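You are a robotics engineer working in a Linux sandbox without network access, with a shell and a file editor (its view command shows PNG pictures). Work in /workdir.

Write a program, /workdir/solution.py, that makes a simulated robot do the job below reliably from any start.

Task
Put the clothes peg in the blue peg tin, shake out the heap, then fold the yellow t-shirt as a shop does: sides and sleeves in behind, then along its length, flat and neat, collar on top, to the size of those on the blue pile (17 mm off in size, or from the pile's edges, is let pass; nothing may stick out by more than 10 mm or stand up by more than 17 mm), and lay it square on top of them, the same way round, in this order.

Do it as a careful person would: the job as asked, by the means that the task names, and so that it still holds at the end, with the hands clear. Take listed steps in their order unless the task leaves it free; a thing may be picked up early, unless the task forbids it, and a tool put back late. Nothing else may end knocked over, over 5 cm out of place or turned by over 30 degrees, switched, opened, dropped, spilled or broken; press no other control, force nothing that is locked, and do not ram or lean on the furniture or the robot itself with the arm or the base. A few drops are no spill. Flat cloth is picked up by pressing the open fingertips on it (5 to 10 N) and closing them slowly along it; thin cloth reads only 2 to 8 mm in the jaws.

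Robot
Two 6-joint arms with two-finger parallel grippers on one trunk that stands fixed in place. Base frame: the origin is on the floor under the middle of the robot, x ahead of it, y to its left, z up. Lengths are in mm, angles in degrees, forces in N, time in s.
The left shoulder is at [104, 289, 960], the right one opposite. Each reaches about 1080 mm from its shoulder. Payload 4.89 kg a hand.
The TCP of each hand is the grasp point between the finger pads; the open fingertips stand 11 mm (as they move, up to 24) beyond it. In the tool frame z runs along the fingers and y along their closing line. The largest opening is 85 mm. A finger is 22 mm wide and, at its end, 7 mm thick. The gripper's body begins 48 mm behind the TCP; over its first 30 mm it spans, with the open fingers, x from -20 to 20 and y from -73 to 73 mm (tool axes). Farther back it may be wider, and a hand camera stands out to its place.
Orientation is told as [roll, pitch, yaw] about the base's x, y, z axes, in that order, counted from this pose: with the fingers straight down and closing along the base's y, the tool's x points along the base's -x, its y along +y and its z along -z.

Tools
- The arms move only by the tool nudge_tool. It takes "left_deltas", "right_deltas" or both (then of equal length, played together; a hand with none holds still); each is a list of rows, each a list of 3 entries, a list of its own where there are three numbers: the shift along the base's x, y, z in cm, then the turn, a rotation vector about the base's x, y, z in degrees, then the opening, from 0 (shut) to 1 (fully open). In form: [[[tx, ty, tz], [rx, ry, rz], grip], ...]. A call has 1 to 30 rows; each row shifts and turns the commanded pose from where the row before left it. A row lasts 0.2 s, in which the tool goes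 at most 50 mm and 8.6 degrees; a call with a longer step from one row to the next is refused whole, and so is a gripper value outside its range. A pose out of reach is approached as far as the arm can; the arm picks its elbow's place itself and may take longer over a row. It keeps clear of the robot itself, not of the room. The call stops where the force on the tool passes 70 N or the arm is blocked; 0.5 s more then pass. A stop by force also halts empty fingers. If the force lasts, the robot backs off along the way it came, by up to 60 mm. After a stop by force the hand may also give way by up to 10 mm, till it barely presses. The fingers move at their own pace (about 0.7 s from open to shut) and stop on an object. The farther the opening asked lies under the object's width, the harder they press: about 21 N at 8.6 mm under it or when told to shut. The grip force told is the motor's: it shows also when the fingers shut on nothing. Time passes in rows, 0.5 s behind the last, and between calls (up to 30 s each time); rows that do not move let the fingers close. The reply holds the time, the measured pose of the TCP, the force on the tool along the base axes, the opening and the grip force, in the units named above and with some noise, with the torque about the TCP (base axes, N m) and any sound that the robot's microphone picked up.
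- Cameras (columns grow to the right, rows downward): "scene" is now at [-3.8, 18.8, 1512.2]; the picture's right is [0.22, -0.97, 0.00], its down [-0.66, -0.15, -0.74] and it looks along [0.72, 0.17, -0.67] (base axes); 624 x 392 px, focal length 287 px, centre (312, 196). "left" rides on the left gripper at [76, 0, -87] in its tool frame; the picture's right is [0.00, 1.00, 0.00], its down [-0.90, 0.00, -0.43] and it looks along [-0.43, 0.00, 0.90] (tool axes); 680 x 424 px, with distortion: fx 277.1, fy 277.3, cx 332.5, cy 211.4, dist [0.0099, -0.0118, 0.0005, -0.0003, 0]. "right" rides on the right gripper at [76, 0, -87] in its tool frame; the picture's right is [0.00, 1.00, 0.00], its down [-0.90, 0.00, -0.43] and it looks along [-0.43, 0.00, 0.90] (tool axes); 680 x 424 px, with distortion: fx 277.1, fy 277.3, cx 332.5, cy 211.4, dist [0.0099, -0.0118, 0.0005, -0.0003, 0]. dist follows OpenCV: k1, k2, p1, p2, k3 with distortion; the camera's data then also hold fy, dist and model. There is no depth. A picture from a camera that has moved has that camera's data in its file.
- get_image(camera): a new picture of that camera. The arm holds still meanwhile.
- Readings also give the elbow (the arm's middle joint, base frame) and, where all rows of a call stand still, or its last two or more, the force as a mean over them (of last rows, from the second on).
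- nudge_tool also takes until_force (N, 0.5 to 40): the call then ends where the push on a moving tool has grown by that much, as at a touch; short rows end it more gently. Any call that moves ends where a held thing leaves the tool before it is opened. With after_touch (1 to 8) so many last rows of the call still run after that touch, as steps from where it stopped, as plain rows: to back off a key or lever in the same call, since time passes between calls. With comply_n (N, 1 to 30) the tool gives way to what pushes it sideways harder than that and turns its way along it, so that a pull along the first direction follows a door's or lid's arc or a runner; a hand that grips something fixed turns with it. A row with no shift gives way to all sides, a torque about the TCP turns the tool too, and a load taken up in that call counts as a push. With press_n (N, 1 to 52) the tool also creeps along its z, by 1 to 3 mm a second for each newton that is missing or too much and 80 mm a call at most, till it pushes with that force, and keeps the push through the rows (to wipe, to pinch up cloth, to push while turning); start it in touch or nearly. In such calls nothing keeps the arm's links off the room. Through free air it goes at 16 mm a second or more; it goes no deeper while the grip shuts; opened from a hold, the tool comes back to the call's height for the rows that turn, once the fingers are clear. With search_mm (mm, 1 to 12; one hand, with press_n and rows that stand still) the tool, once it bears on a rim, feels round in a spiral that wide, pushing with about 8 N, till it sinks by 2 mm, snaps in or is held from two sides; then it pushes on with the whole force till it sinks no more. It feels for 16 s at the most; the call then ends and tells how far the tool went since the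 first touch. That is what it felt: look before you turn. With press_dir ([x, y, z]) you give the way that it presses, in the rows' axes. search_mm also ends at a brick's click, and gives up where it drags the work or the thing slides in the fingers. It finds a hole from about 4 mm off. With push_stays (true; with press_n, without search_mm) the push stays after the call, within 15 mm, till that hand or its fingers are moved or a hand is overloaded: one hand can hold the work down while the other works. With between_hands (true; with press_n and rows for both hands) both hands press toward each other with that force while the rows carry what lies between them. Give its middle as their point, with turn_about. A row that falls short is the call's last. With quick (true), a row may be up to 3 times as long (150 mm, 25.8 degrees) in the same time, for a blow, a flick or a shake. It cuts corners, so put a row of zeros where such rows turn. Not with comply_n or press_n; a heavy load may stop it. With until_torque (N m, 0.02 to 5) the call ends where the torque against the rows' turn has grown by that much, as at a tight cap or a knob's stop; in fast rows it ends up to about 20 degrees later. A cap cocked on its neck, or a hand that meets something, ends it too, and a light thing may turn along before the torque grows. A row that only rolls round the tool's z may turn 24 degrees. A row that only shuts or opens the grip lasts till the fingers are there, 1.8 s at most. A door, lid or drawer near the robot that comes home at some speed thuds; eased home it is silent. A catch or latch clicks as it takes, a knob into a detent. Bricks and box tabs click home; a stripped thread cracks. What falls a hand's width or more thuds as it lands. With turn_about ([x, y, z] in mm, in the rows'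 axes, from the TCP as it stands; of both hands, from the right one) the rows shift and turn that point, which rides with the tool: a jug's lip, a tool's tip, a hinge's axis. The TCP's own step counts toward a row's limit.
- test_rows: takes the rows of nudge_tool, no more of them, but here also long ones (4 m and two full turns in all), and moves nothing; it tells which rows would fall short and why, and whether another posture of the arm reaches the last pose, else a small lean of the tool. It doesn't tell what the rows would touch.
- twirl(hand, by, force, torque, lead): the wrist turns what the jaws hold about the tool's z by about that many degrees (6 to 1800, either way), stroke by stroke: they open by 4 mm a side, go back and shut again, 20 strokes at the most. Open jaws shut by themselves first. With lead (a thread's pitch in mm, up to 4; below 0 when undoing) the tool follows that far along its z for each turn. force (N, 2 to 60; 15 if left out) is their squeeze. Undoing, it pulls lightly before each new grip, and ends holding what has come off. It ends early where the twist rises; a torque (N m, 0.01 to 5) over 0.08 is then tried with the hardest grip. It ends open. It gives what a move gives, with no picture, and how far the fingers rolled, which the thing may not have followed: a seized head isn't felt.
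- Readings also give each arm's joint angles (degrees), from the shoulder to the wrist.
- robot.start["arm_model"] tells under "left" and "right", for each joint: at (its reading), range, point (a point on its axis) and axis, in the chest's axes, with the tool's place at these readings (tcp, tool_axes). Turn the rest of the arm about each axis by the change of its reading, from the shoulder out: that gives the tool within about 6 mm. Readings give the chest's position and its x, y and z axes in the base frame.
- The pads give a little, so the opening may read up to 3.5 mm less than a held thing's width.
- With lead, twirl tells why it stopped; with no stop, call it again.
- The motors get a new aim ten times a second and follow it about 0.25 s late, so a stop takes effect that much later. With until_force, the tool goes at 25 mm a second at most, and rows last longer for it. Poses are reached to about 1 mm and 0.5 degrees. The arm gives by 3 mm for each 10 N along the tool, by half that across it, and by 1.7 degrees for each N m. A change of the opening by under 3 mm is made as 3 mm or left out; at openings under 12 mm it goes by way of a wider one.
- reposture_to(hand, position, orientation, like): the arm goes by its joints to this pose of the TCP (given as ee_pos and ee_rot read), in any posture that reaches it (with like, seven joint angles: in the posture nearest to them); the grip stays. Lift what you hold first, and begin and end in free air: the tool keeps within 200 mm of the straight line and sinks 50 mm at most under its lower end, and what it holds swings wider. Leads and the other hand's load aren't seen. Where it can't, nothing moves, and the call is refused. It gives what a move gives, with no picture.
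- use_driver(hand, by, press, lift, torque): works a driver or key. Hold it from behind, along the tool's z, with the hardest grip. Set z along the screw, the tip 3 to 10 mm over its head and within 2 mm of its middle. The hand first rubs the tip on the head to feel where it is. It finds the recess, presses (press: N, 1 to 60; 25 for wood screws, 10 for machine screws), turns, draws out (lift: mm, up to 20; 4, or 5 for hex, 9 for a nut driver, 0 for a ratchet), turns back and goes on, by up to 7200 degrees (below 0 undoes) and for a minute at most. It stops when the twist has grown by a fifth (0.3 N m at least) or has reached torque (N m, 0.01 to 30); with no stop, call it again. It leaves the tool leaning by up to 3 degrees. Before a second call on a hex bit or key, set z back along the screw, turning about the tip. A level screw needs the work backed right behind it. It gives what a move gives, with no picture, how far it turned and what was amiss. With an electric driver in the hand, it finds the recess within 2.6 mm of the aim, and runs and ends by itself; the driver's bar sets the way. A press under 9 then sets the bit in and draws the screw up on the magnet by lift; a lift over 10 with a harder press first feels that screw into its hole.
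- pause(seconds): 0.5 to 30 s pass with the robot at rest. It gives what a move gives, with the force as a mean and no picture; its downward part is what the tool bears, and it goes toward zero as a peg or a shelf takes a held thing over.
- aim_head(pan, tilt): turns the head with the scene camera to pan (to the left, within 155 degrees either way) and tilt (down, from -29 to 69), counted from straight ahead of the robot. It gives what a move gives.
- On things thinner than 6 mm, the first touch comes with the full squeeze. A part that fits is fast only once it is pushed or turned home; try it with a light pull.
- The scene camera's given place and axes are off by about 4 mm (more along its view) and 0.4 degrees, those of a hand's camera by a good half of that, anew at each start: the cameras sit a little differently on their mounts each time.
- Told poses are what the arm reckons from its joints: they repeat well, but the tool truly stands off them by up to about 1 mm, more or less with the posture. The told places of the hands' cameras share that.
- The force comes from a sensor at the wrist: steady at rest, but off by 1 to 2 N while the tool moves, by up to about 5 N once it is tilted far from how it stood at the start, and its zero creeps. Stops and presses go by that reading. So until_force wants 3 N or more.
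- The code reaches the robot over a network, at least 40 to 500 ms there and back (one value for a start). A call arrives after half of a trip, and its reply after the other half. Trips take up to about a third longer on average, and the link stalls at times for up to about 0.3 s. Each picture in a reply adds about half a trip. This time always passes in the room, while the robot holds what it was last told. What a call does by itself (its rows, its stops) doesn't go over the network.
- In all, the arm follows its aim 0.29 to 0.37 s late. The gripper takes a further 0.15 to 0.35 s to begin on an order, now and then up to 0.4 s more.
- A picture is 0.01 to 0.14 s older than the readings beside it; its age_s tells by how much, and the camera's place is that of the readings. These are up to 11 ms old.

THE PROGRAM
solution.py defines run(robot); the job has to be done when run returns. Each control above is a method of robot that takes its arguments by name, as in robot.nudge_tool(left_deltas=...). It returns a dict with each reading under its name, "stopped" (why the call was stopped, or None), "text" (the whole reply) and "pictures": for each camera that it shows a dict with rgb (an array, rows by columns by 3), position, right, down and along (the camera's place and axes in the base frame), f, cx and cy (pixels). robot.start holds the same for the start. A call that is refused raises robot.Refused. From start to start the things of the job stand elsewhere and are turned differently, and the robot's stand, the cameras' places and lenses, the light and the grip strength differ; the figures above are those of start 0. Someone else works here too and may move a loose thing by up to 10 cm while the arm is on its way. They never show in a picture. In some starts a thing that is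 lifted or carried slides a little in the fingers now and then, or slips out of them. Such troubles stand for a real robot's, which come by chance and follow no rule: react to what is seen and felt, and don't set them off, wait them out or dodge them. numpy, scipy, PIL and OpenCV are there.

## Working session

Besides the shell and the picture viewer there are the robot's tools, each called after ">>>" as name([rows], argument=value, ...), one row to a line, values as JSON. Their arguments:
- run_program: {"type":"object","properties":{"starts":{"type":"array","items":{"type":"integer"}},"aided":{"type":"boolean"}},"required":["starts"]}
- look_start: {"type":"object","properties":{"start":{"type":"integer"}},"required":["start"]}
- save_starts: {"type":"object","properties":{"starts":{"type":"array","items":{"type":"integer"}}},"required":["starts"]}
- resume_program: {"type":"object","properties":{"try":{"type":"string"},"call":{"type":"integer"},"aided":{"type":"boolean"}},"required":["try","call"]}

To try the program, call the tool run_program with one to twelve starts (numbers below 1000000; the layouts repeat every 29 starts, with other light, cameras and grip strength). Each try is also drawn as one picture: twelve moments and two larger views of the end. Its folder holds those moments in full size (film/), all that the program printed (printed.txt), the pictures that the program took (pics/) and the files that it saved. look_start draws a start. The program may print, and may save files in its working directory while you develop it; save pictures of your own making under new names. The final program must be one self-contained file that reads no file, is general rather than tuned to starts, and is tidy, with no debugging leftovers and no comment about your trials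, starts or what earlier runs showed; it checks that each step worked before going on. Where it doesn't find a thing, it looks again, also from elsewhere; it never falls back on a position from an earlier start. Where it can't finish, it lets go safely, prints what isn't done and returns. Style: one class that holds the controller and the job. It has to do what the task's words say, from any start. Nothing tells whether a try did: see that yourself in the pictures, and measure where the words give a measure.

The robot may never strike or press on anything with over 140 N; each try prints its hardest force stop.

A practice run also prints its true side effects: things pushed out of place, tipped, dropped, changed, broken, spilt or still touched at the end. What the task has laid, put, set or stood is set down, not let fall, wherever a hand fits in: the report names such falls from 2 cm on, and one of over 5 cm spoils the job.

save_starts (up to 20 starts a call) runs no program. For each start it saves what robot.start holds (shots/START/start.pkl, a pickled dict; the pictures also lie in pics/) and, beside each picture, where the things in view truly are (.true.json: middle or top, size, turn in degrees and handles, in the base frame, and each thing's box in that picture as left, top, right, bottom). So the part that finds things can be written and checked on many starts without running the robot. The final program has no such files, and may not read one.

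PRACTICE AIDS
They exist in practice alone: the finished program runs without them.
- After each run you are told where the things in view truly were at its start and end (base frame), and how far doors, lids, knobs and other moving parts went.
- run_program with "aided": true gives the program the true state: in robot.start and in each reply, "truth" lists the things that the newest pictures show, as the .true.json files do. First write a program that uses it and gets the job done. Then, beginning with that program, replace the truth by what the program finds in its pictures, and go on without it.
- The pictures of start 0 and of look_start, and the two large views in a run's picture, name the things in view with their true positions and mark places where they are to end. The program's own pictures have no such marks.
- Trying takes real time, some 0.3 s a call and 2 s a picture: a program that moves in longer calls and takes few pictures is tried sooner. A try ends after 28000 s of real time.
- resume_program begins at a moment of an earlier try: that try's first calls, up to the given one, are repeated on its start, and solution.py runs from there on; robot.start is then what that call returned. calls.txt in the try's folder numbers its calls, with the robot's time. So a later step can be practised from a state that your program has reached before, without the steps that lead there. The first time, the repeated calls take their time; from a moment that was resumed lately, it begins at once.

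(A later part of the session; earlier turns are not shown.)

```bash
cd /workdir && wc -l dev/src.py && cat dev/tail.py && cat dev/variant.py && cat dev/build.py
```

```text
1209 dev/src.py


# ---------------------------------------------------------------- development only
import re, time, pickle, traceback
STARTS = __STARTS__
def say(*a):
    with open('log.txt', 'a') as f: print(*a, file=f)
def short(v):
    if isinstance(v, np.ndarray): return np.round(v, 1).tolist() if v.size < 12 else '#'
    if isinstance(v, dict): return {k: short(x) for k, x in v.items()} if 'rgb' not in v else 'pic'
    if isinstance(v, (list, tuple)): return [short(x) for x in v]
    if isinstance(v, (float, np.floating)): return round(float(v), 2)
    return v
def traced(f):
    def g(*a, **k):
        r = f(*a, **k); say('   ', f.__name__, '->', short(r)); return r
    return g
find_frame = traced(find_frame); find_hem = traced(find_hem)
class Spy:
    def __init__(self, robot): self._r = robot; self.n = 0; self.t0 = time.time(); self.shirt = None; self.t = 0
    def __getattr__(self, k):
        f = getattr(self._r, k)
        if k in ('start', 'Refused'): return f
        def g(**kw):
            r = f(**kw); self.n += 1
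            for t in r.get('truth') or []:
                if k == 'get_image' and kw['camera'] != 'scene' and t['name'] == 'yellow t-shirt' and t != self.shirt and t['top_z'] < 900:
                    self.shirt = t; say('    TRUTH', self.n, kw, {a: b for a, b in t.items() if a not in ('name', 'box', 'centre')})
            if k == 'nudge_tool':
                self.t = r['time_s']
                note = ' | '.join(l for l in r['text'].split('\n') if not re.match(r'(time_s|left_|right_|chest|head|left joints|right joints)', l))
                say(f"n={self.n} t={r['time_s']:.1f} real={time.time()-self.t0:.0f} rows={[len(v) for a, v in kw.items() if 'deltas' in a]} {[a for a in kw if 'deltas' not in a]} stop={r['stopped']}",
                    *[f"{h[0].upper()} {r[h+'_ee_pos']} F{r[h+'_wrist_force']} o={r[h+'_opening']}" for h in HANDS], note[:200])
            return r
        return g
class Dev(ShirtFolder):
    limit = 700
    def send(self, poses, grips, **k):
        if self.robot.t > self.limit: raise TimeoutError
        gap = self.clearance({**self.pose, **poses}, {h: max(grips.get(h, [self.grip[h]])) for h in HANDS}).min()
        if gap < 11: say('    GAP', round(gap))
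        try: return super().send(poses, grips, **k)
        finally:
            for h in poses:
                e = np.linalg.norm(self.measured(h, 0)[:3] - poses[h][-1][:3])
                if e > 6 and not k: say('    LAG', h, round(e))
    def expect(self, flaw, *measures):
        say('    EXPECT', flaw, [(short(np.min(v)), short(np.max(v))) if np.ndim(v) else short(v) for v, _, _ in measures])
        return super().expect(flaw, *measures)
    def trace_relief(self, surface, sure, pictures):
        pickle.dump((pictures, self.pile), open(f'relief_{self.robot.n:03d}.pkl', 'wb'))
        say('    RELIEF med %.0f rise %.0f sure %.2f' % (np.median(surface[sure]) - 782, surface[sure].max() - np.median(surface[sure]), sure.mean()))
    def snap(self):
        for c in self.snaps: self.picture(c)
    snaps = ('scene',)
    def pictures_from(self, places):
        self.pics = super().pictures_from(places); return self.pics
    def look(self, *a, **k):
        r = super().look(*a, **k)
        ims = [lay_on_map(p, p['rgb'], self.table + a[0]) for p in self.pics]
        im = np.where((ims[0][1] & ((GRID[..., 1] > 170) | ~ims[-1][1]))[..., None], ims[0][0], ims[-1][0])
        np.savez_compressed(f'look_{self.robot.n:03d}.npz', cloth=r[0], motif=r[1], im=im.astype(np.uint8), stage=self.stage)
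        return r
def staged(name):
    f = getattr(ShirtFolder, name)
    def g(self, *a, **k):
        say('==', name, short(a), short(k), 't=%d' % self.robot.t)
        if not name.startswith('see_'): self.stage = name
        try:
            r = f(self, *a, **k)
            if name.startswith('see_'): say('    ->', short(r))
            if name == 'find_pile': say('    ->', short(self.pile))
            return r
        except RuntimeError as e:
            say('   ERROR', name, e)
            pass
            raise
    setattr(Dev, name, g)
for n in __STAGES__: staged(n)
for n in __TRACED__: setattr(Dev, n, traced(getattr(ShirtFolder, n)))
def run(robot):
    d = Dev(Spy(robot)); d.stage = ''
    s = STARTS.get(tuple(round(x) for x in robot.start['left_ee_pos']), -1)
    __VARIANT__
    try: d.run()
    except Exception as e:
        say(traceback.format_exc()); print('FAILED', d.stage, repr(e)[:90])
    say('pile', short(d.pile), 'edge', short(d.edge), 'tried', d.tried); print('t=%d' % d.robot.t, ''.join(x[0] for x in d.tried))
say('start', s)
import sys, pickle, glob, re
starts = {tuple(round(x) for x in pickle.load(open(f, 'rb'))['left_ee_pos']): int(f.split('/')[1]) for f in glob.glob('shots/*/start.pkl')}
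src = open('dev/src.py').read(); t = open('dev/tail.py').read()
has = lambda ns: repr([n for n in ns.split() if f'def {n}(' in src])
t = t.replace('__STARTS__', repr(starts)).replace('__VARIANT__', open('dev/variant.py').read().strip().replace('\n', '\n    '))
t = t.replace('__STAGES__', has('unhook stow_peg take_peg set_peg_down find_pile shake_out lay_by_shoulders lay_by_hem fold_first_side fold_second_side fold_length lay_on_pile let_go tidy_up draw_square pat_down see_strip see_packet see_one_side_folded'))
t = t.replace('__TRACED__', has('see_peg_and_tin choose_pinch loose_end lowest_point flat_frame print_faces_head'))
t = t.replace('__POST__', '')
open('solution.py', 'w').write(src + t)
```

```bash
cd /workdir && sed -n 1,420p dev/src.py
```

```text
"""Put the peg in its tin, shake out the t-shirt, fold it as a shop does and lay it on the pile.

Lengths are in mm and angles in degrees. A hand's pose is six numbers: the place of its shut
fingertips, its yaw, and the horizontal vector by which it leans from the vertical. A place on the
shirt is (u, v): u sideways from its middle, v down from the corners of its neck.
"""
import cv2
import numpy as np
from scipy import ndimage
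from scipy.spatial.transform import Rotation

HANDS = ('left', 'right')
SIDE = {'left': 1, 'right': -1}
OTHER = {'left': 'right', 'right': 'left'}
DOWN = np.diag([-1., 1., -1.])
UP = np.array([0., 0., 1.])
TIP = 24.                 # shut fingertips beyond the TCP
SPAN = 85.                # largest opening
REACH_MARGIN = 20.
ARM_GAP = 14.
WALL = -640.              # y of the wall at the table's right end
LEAN_STEPS = np.array([(0, 0, 0, 0, x, y) for x in (0, -1, 1) for y in (0, -1, 1)], float)

# The map of the table top that the pictures are laid on.
CELL = 2.
ORIGIN = np.array([500., -640.])
GRID = np.stack(np.meshgrid(ORIGIN[0] + CELL * np.arange(340), ORIGIN[1] + CELL * np.arange(670), indexing='ij'), -1)

# Half the outline of the spread shirt, from the middle of the neck round to the hem.
NECK, SHOULDER, CUFF_TOP, CUFF_LOW, ARMPIT, HEM = np.array(
    [(52, 0), (137, 42), (251, 113), (196, 197), (157, 182), (154, 430)], float)
HALF_OUTLINE = np.array([(0, 15), (28, 11), NECK, (62, 9), SHOULDER, CUFF_TOP, CUFF_LOW, ARMPIT, HEM])
OUTLINE = np.vstack([HALF_OUTLINE, HALF_OUTLINE[:0:-1] * (-1, 1)])
PRINT = np.array([6., 137.])
WIDTH, LENGTH = 189., 229.      # of a folded shirt
FOLD = 90.                      # u of the side folds, which bulge to that width
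PILE_HEIGHT = 42.
OVERHANG = 56.                  # of the collar beyond the table's edge, where it is gripped
FUSSY_TIME, GIVE_UP_TIME = 1200., 1800.     # s: till the first, a flaw is reason to start over


def unit(vector):
    vector = np.asarray(vector, float)
    return vector / max(np.linalg.norm(vector), 1e-9)


def heading(angle):
    return np.array([np.cos(np.radians(angle)), np.sin(np.radians(angle))])


def angle_of(vector):
    return float(np.degrees(np.arctan2(vector[1], vector[0])))


def wrap(angle):
    return (angle + 180) % 360 - 180


def tool_axes(poses):
    """The tool's axes, as columns, for each pose."""
    poses = np.atleast_2d(poses)
    zero = np.zeros(len(poses))
    lean = Rotation.from_rotvec(np.c_[-poses[:, 5], poses[:, 4], zero], degrees=True)
    return (lean * Rotation.from_rotvec(np.c_[zero, zero, poses[:, 3]], degrees=True)).as_matrix() @ DOWN


def to_table(frame, uv):
    """Shirt places on the table; a frame is the neck's place and the way that the collar points."""
    return frame[:2] + np.asarray(uv, float) @ np.array([heading(frame[2] + 90), -heading(frame[2])])


def to_shirt(frame, xy):
    return (np.asarray(xy, float) - frame[:2]) @ np.array([heading(frame[2] + 90), -heading(frame[2])]).T


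def sample(image, xy):
    """A map's values at places on the table."""
    index = (np.asarray(xy, float) - ORIGIN) / CELL
    values = ndimage.map_coordinates(image.astype(np.float32), index.reshape(-1, 2).T, order=1, mode='nearest')
    return values.reshape(index.shape[:-1])


def project(picture, points):
    """Pixel columns and rows of points in the base frame."""
    rays = np.asarray(points, float) - picture['position']
    depth = np.maximum(rays @ picture['along'], 1e-3)
    x, y = rays @ picture['right'] / depth, rays @ picture['down'] / depth
    if 'dist' in picture:
        k1, k2, p1, p2, k3 = picture['dist']
        r2 = np.minimum(x * x + y * y, 2.5)
        scale = 1 + r2 * (k1 + r2 * (k2 + r2 * k3))
        x, y = (x * scale + 2 * p1 * x * y + p2 * (r2 + 2 * x * x),
                y * scale + p1 * (r2 + 2 * y * y) + 2 * p2 * x * y)
    return picture['cx'] + picture['f'] * x, picture['cy'] + picture.get('fy', picture['f']) * y


def lay_on_map(picture, image, height, grid=GRID):
    """An image of this picture laid on a map at a height, and where the open fingers leave it free."""
    column, row = project(picture, np.dstack([grid, np.full(grid.shape[:2], height)]))
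    seen = (column > 1) & (column < image.shape[1] - 2) & (row > 1) & (row < image.shape[0] - 2)
    x, y = np.abs(column - picture['cx']) / picture['f'], (row - picture['cy']) / picture['f']
    seen &= ~((y > 0.12) & (x > 0.30) & (x < 0.56 + 1.45 * np.maximum(y - 0.2, 0)) | (y > 0.56))
    return cv2.remap(image.astype(np.float32), column.astype(np.float32), row.astype(np.float32), cv2.INTER_LINEAR), seen


def shirt_masks(picture):
    """The pixels of the shirt, and those of the green print on its front."""
    red, green, blue = np.moveaxis(cv2.GaussianBlur(picture['rgb'], (0, 0), 0.7).astype(np.float32) + 1, -1, 0)
    yellow = (blue < 0.5 * red) & (green > 0.58 * red) & (green < 0.97 * red) & (red > 25) & (blue < 0.6 * green)
    leafy = (green > 0.97 * red) & (blue < 0.68 * green) & (green > 18)
    mask = cv2.morphologyEx((yellow | leafy & (green > 1.2 * red)).astype(np.uint8), cv2.MORPH_OPEN, np.ones((2, 2), np.uint8))
    mask = cv2.morphologyEx(mask, cv2.MORPH_CLOSE, np.ones((3, 3), np.uint8))
    count, labels = cv2.connectedComponents(mask)
    area = np.bincount(labels[yellow], minlength=count)
    area[0] = 0
    mask = np.isin(labels, np.flatnonzero(area > max(40, 0.15 * area.max())))
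    holes, count = ndimage.label(ndimage.binary_fill_holes(mask) & ~mask)
    for hole in range(1, count + 1):
        inside = holes == hole
        if inside.sum() < 30 or np.median(green[inside] / red[inside]) > 1.3 or leafy[inside].mean() > 0.5:
            mask |= inside
    return mask, mask & (green > 1.1 * red)


def relief(pictures, grid, heights):
    """The cloth's height over a fine grid, from the match of its grain in two pictures, and where that is sure."""
    layers = []
    for picture in pictures:
        cloth, motif = shirt_masks(picture)
        plain = cloth & ~ndimage.binary_dilation(motif, iterations=7)
        shade = np.log(picture['rgb'] @ (0.55, 0.45, 0.) + 8)
        grain = (cv2.GaussianBlur(shade, (0, 0), 0.7) - cv2.GaussianBlur(shade, (0, 0), 3)) * ndimage.binary_erosion(plain)
        layers.append(np.dstack([grain / np.sqrt(cv2.GaussianBlur(grain ** 2, (0, 0), 3) + 1e-5), plain]))
    matches = []
    for height in heights:
        (first, first_seen), (second, second_seen) = (lay_on_map(*view, height, grid) for view in zip(pictures, layers))
        shared, *powers = (cv2.GaussianBlur(a[..., 0] * b[..., 0], (0, 0), 4.5) for a, b in ((first, second), (first, first), (second, second)))
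        matches.append(shared / np.sqrt(np.prod(powers, 0) + 0.02) * first_seen * second_seen * first[..., 1] * second[..., 1])
    matches = ndimage.gaussian_filter1d(matches, 0.7, axis=0)
    surface = heights[matches.argmax(0)]
    smooth = ndimage.maximum_filter(surface, 3) - ndimage.minimum_filter(surface, 3) < 5
    labels, _ = ndimage.label(smooth & (matches.max(0) > 0.42))
    return surface, (labels > 0) & (np.bincount(labels.ravel())[labels] > 300)


def largest(mask):
    labels, count = ndimage.label(mask)
    return labels == 1 + np.argmax(np.bincount(labels.ravel())[1:]) if count else mask


def area_of(mask):
    return mask.sum() * CELL ** 2


def signed_distance(mask):
    """Distance from a map's edge, below zero inside."""
    mask = mask.astype(np.uint8)
    outside = cv2.distanceTransform(1 - mask, cv2.DIST_L2, cv2.DIST_MASK_PRECISE)
    inside = cv2.distanceTransform(mask, cv2.DIST_L2, cv2.DIST_MASK_PRECISE)
    return CELL * (outside - inside + mask - 0.5)


def rim(polygon, step=6.):
    """Points along a polygon, with their outward normals."""
    points, normals = [], []
    for start, end in zip(polygon, np.roll(polygon, -1, 0)):
        count = max(1, round(np.linalg.norm(end - start) / step))
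        along = unit(end - start)
        points.append(start + (np.arange(count)[:, None] + 0.5) / count * (end - start))
        normals.append(np.tile([along[1], -along[0]], (count, 1)))
    return np.concatenate(points), np.concatenate(normals)


RIM, RIM_NORMALS = rim(OUTLINE)
COLLAR_WEIGHTS = (RIM[:, 1] < 100) * np.select([np.abs(RIM[:, 0]) < 75, np.abs(RIM[:, 0]) < 150], [2.5, 1.], 0.5)
SHOULDER_WEIGHTS = COLLAR_WEIGHTS * (np.abs(RIM[:, 0]) < 135)


def refine_frame(distance, frame, weights):
    """Move the outline onto the map's edge; gives the frame and the share of the outline that fits."""
    points, normals, weights = RIM[weights > 0], RIM_NORMALS[weights > 0], weights[weights > 0]
    for scale in (14, 10, 8, 6, 4, 4, 3):
        places = to_table(frame, points)
        outward = to_table(frame, normals) - frame[:2]
        miss = sample(distance, places)
        arm = places - places.mean(0)
        slopes = np.c_[outward, arm[:, 0] * outward[:, 1] - arm[:, 1] * outward[:, 0]]
        trust = weights / (1 + (miss / scale) ** 2) ** 2
        step = np.linalg.solve(slopes.T @ (trust[:, None] * slopes) + np.diag([.3, .3, 3e3]), -slopes.T @ (trust * miss))
        lever = frame[:2] - places.mean(0)
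        frame = frame + [step[0] - step[2] * lever[1], step[1] + step[2] * lever[0], np.degrees(step[2])]
    miss = sample(distance, to_table(frame, points))
    return frame, float(weights @ np.exp(-(miss / 4.5) ** 2) / weights.sum())


def find_frame(mask, weights):
    """Search the whole map for the weighted part of the outline; gives the best frame and its score."""
    points, normals, share = RIM[weights > 0], RIM_NORMALS[weights > 0], weights[weights > 0] / weights.sum()
    chest = np.array([(u, v) for u in range(-120, 121, 20) for v in (55, 75)], float)
    probes = np.concatenate([points - 6 * normals, points + 6 * normals, points + 14 * normals, chest])
    votes = np.concatenate([share, -share / 2, -share / 2, np.full(len(chest), 0.5 / len(chest))])
    coarse = cv2.resize(mask.astype(np.float32), None, fx=0.5, fy=0.5, interpolation=cv2.INTER_AREA)
    cells = np.argwhere(coarse > 0)
    low, high = cells.min(0), cells.max(0) + 1
    coarse = np.pad(coarse[low[0]:high[0], low[1]:high[1]], 15)
    middle, guesses = points.mean(0), []
    for angle in range(-180, 180, 4):
        turned = np.array([0., 0., angle])
        offsets = np.round(to_table(turned, probes - middle) / (2 * CELL)).astype(int)
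        radius = np.abs(offsets).max()
        kernel = np.zeros((2 * radius + 1, 2 * radius + 1), np.float32)
        np.add.at(kernel, tuple((offsets + radius).T), votes)
        response = cv2.filter2D(coarse, -1, kernel, borderType=cv2.BORDER_CONSTANT)
        best = np.unravel_index(response.argmax(), response.shape)
        place = ORIGIN + CELL / 2 + 2 * CELL * (low - 15 + best) - to_table(turned, middle)
        guesses.append((response[best], np.array([*place, angle])))
    distance, found = signed_distance(mask), []
    for _, guess in sorted(guesses, key=lambda entry: -entry[0])[:8]:
        frame, score = refine_frame(distance, guess, weights)
        found.append((frame, score * float(sample(mask, to_table(frame, chest)).mean())))
    return max(found, key=lambda entry: entry[1])


def find_hem(mask):
    """The corners of the edge that looks most like the hem, anticlockwise round the cloth, and its misfit."""
    smooth = cv2.resize(cv2.GaussianBlur(mask.astype(np.float32), (0, 0), 0.8), None, fx=2, fy=2) > 0.5
    border = max(cv2.findContours(smooth.astype(np.uint8), cv2.RETR_EXTERNAL, cv2.CHAIN_APPROX_NONE)[0], key=len)
    border = ndimage.gaussian_filter1d(ORIGIN + CELL / 2 * (border[:, 0, ::-1] - 0.5), 2, axis=0, mode='wrap')
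    run = np.cumsum(np.linalg.norm(border - np.roll(border, 1, 0), axis=1))
    border = np.c_[tuple(np.interp(np.arange(0, run[-1], 2.), run, column) for column in border.T)]
    before, after = border - np.roll(border, 12, 0), np.roll(border, -12, 0) - border
    bend = wrap(np.degrees(np.arctan2(after[:, 1], after[:, 0]) - np.arctan2(before[:, 1], before[:, 0])))
    corners = np.flatnonzero((bend > 40) & (bend == ndimage.maximum_filter1d(bend, 15, mode='wrap')))
    best = None, np.inf
    for first in corners:
        ahead = np.roll(border, -first, 0)
        for count in (corners - first) % len(border):
            chord = np.linalg.norm(ahead[count] - ahead[0])
            if not 200 < chord < 335 or 2 * count > 1.3 * chord or len(border) < count + 100:
                continue
            local = to_shirt(np.array([*ahead[0], angle_of(ahead[count] - ahead[0]) - 90]), ahead)
            skews = np.abs(local[-40:, 0]).mean(), np.abs(local[count:count + 40, 0] - chord).mean()
            misfit = local[:count, 1].std() + min(skews) / 4 + max(skews) / 16 + abs(chord - 2 * HEM[0]) / 22
            if misfit < best[1]:
                best = ahead[[0, count]], float(misfit)
    return best


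def edge_along(mask, start, way, reach):
    """How far from a place on the cloth its edge lies in a direction."""
    steps = np.arange(0., reach, 0.5)
    outside = sample(mask, start + steps[:, None] * way) < 0.5
    return float(steps[np.argmax(outside)]) if outside.any() else float(reach)


def side_edge(cloth, frame, side, stations):
    """Where the cloth ends on one side of its middle line, at places along it."""
    return np.array([side * edge_along(cloth, to_table(frame, (0, v)), side * heading(frame[2] + 90), 300) for v in stations])


def end_edge(cloth, frame, end, stations):
    """Where the cloth ends toward the collar (-1) or away from it (1), at places across it."""
    return np.array([150 + end * edge_along(cloth, to_table(frame, (u, 150)), -end * heading(frame[2]), 330) for u in stations])


def centred(frame, stations, middles):
    """The frame shifted and turned onto the line through these middles of the cloth."""
    slope, offset = np.polyfit(stations, middles, 1)
    return np.array([*to_table(frame, (offset, 0)), frame[2] - np.degrees(np.arctan(slope))])


def left_by_drag(frame, goal, length, hold):
    """How far off its goal a packet stays when only this place on it is drawn there. Pushing crumples, and counts extra."""
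    middle = to_table(frame, (0, length / 2))
    arm, pull = to_table(frame, hold) - middle, to_table(goal, hold) - to_table(frame, hold)
    swing = np.array([-arm[1], arm[0]]) / (0.4 * length)
    shift = np.linalg.solve(np.eye(2) + np.outer(swing, swing), pull)
    misses = to_table(goal, (0, length / 2)) - middle - shift, 0.4 * length * np.radians(wrap(goal[2] - frame[2])) - swing @ shift
    return np.linalg.norm(misses[0]) + abs(misses[1]) + 1.5 * max(-pull @ unit(arm), 0)


def within_corner(mask, corner):
    """The place for a pinch in a corner of the cloth."""
    return corner + 27 * unit(GRID[mask & (np.linalg.norm(GRID - corner, axis=-1) < 45)].mean(0) - corner)


def box_of(mask):
    """Middle, width, length and direction of the length of the least rectangle round a map."""
    middle, size, angle = cv2.minAreaRect(GRID[mask].astype(np.float32))
    if size[0] > size[1]:
        return np.array(middle), size[1] + CELL / 2, size[0] + CELL / 2, angle
    return np.array(middle), size[0] + CELL / 2, size[1] + CELL / 2, angle + 90


class ShirtFolder:
    """The controller of both arms and the job that they do."""

    HANG = np.array([780., 80., 1430.])      # where one hand holds up the shirt
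    PINCH_GRIP = 0.4
    HOLD = 83.                               # how far below its collar the folded shirt is carried
    SPLAY = 12.                              # how far the hands lean outward meanwhile

    def __init__(self, robot):
        self.robot = robot
        self.reading = robot.start
        chest = np.array(robot.start['chest position'], float)
        self.base = {hand: chest + robot.start['arm_model'][hand]['point'][0] for hand in HANDS}
        self.pose = {hand: self.measured(hand, 0.) for hand in HANDS}
        self.grip = {hand: min(1., round(self.opening(hand) / SPAN, 1)) for hand in HANDS}
        self.holding = set()
        self.table = 740.
        self.edge = -np.inf       # x of the table's near edge, once it is seen
        self.pile = None
        self.tried = []           # the holds that have spread the shirt so far
        self.flaws = []

    # ------------------------------------------------------------------ the arms

    def opening(self, hand):
        return self.reading[hand + '_opening']

    def force(self, hand):
        return np.array(self.reading[hand + '_wrist_force'], float)

    def measured(self, hand, near_yaw):
        """The hand's pose as the newest reading tells it."""
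        axes = Rotation.from_euler('xyz', self.reading[hand + '_ee_rot'], degrees=True).as_matrix() @ DOWN
        lean = -unit(axes[:2, 2]) * np.degrees(np.arccos(np.clip(-axes[2, 2], -1, 1)))
        upright = Rotation.from_rotvec([lean[1], -lean[0], 0], degrees=True).as_matrix() @ axes
        yaw = near_yaw + wrap(angle_of(upright[:2, 1]) - 90 - near_yaw)
        return np.array([*(self.reading[hand + '_ee_pos'] + TIP * axes[:, 2]), yaw, *lean])

    def balls(self, hand, poses, grip):
        """Centres and radii of balls that cover fingers (the first four), hand, wrist, elbow and forearm, and the room left to move."""
        poses = np.atleast_2d(poses)
        axes = tool_axes(poses)
        outer = poses[:, :3] - (TIP + 242) * axes[:, :, 2] - self.base[hand]
        radius = np.maximum(np.hypot(outer[:, 0], outer[:, 1]), 135)
        swivel = np.arctan2(outer[:, 1], outer[:, 0]) + SIDE[hand] * np.arcsin(134 / radius)
        across = np.c_[-np.sin(swivel), np.cos(swivel), 0 * swivel]
        link = np.cross(axes[:, :, 2], across)
        link /= np.linalg.norm(link, axis=1, keepdims=True)
        inner = outer - 100 * link
        end = inner + SIDE[hand] * 134 * across
        length = np.linalg.norm(end, axis=1, keepdims=True)
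        bend = np.arccos(np.clip((392 ** 2 + length ** 2 - 425 ** 2) / (2 * 392 * length), -1, 1))
        forearm = (np.cross(end, across) * np.sin(bend) - end * np.cos(bend)) / length
        elbow = inner + 392 * forearm
        wrist = (np.degrees(np.arctan2((np.cross(forearm, link) * across).sum(1), (forearm * link).sum(1))) + 40) % 360 - 40
        arm = np.stack([(outer + inner) / 2, inner, (inner + end) / 2, elbow] + [end + back * forearm for back in (0, 80, 160, 240)], 1)
        half = grip * SPAN / 2
        fingers = [(0, side * (half + out), -back, 13) for out, back in ((2, 12), (12, 45)) for side in (1, -1)]
        knuckles = [(0, side * (28 + 0.55 * half), -87, 22) for side in (1, -1)]
        housing = [(76, 0, -111, 28), (0, 0, -120, 42), (0, 0, -165, 42), (0, 0, -215, 46), (0, 0, -266, 46), (0, 0, -295, 46)]
        tool = np.array(fingers + knuckles + housing, float)
        centres = np.concatenate([poses[:, None, :3] + np.einsum('mij,nj->mni', axes, tool[:, :3]), arm + self.base[hand]], 1)
        radii = np.append(tool[:, 3], (52, 65, 58, 100, 58, 54, 54, 54))
        return centres, radii, np.min([817 - length[:, 0], 4 * wrist, (centres[..., 1] - radii).min(1) - WALL + 4], 0)

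    def clearance(self, poses, grips):
        """The gap between the arms for pairs of poses."""
        (left, left_radii, _), (right, right_radii, _) = (self.balls(hand, poses[hand], grips[hand]) for hand in HANDS)
        gaps = np.linalg.norm(left[:, :, None] - right[:, None], axis=-1) - left_radii[:, None] - right_radii
        return gaps.min((1, 2))

    def floor(self, places, margin):
        """The height of what lies under these places, or within a margin of them: the pile, the table or nothing."""
        height = self.table * (places[..., 0] + margin > self.edge)
        if self.pile is None:
            return height
        return height + PILE_HEIGHT * ((np.abs(to_shirt(self.pile, places)) - (WIDTH / 2, LENGTH / 2)).max(-1) < margin)

    def on_floor(self, place, above):
        return np.array([*place, max(self.floor(place, 15.), self.table) + above])

    def homeward(self, hand, place):
        return unit(self.base[hand][:2] - place[:2])

    def eased(self, wishes, bends, grips):
        """Poses near the wished ones, leaned until they are in reach, off the table and apart; None if there are none."""
        poses = {hand: np.append(wishes[hand][:4], wishes[hand][4:] + bends[hand]) for hand in wishes}
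        for size in (8., 2.):
            for _ in range(20):
                trials, costs, faults, balls = {}, {}, {}, {}
                for hand in HANDS:
                    trials[hand] = poses[hand] + size * LEAN_STEPS if hand in poses else self.pose[hand][None]
                    balls[hand], radii, spare = self.balls(hand, trials[hand], grips[hand])
                    lowest = (balls[hand][..., 2] - radii - self.floor(balls[hand][..., :2], radii))[:, 4:].min(1)
                    faults[hand] = (hand in poses) * (np.maximum(REACH_MARGIN - spare, 0) + np.maximum(14 - lowest, 0))
                    costs[hand] = ((trials[hand] - wishes.get(hand, trials[hand]))[:, 4:] ** 2).sum(1) / 150
                gaps = np.linalg.norm(balls['left'][:, None, :, None] - balls['right'][None, :, None], axis=-1) - radii - radii[:, None]
                fault = faults['left'][:, None] + faults['right'] + np.maximum(ARM_GAP - gaps.min((2, 3)), 0)
                best = np.unravel_index(np.argmin(costs['left'][:, None] + costs['right'] + 5 * fault), fault.shape)
                poses = {hand: trials[hand][index] for hand, index in zip(HANDS, best) if hand in poses}
                if not any(best):
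                    break
        return poses if fault[best] < 6 else None

    def plan(self, ways, step):
        """Poses and grips, row by row, through waypoints that give any of at, by, yaw, lean and grip.

        A lean is a vector, or a number of degrees toward the arm's base.
        """
        wishes = {hand: self.pose[hand] for hand in ways}
        poses = {hand: [self.pose[hand]] for hand in ways}
        grips = {hand: [self.grip[hand]] for hand in ways}
        for stage in zip(*ways.values()):
            goals, count, grip = {}, 1, dict(self.grip)
            for hand, way in zip(ways, stage):
                goal = goals[hand] = wishes[hand].copy()
                goal[:3] = np.add(way.get('at', goal[:3]), way.get('by', 0.))
                goal[3] = way.get('yaw', goal[3])
                lean = way.get('lean', goal[4:])
                goal[4:] = lean * self.homeward(hand, goal) if np.isscalar(lean) else lean
                grip[hand] = way.get('grip', grips[hand][-1])
                change = goal - wishes[hand]
                count = max(count, int(np.ceil(max(np.linalg.norm(change[:3]) / step, np.linalg.norm(change[3:]) / 7.6))))
            starts = wishes
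            for share in np.linspace(0, 1, count + 1)[1:]:
                bends = {hand: (poses[hand][-1] - wishes[hand])[4:] for hand in ways}
```

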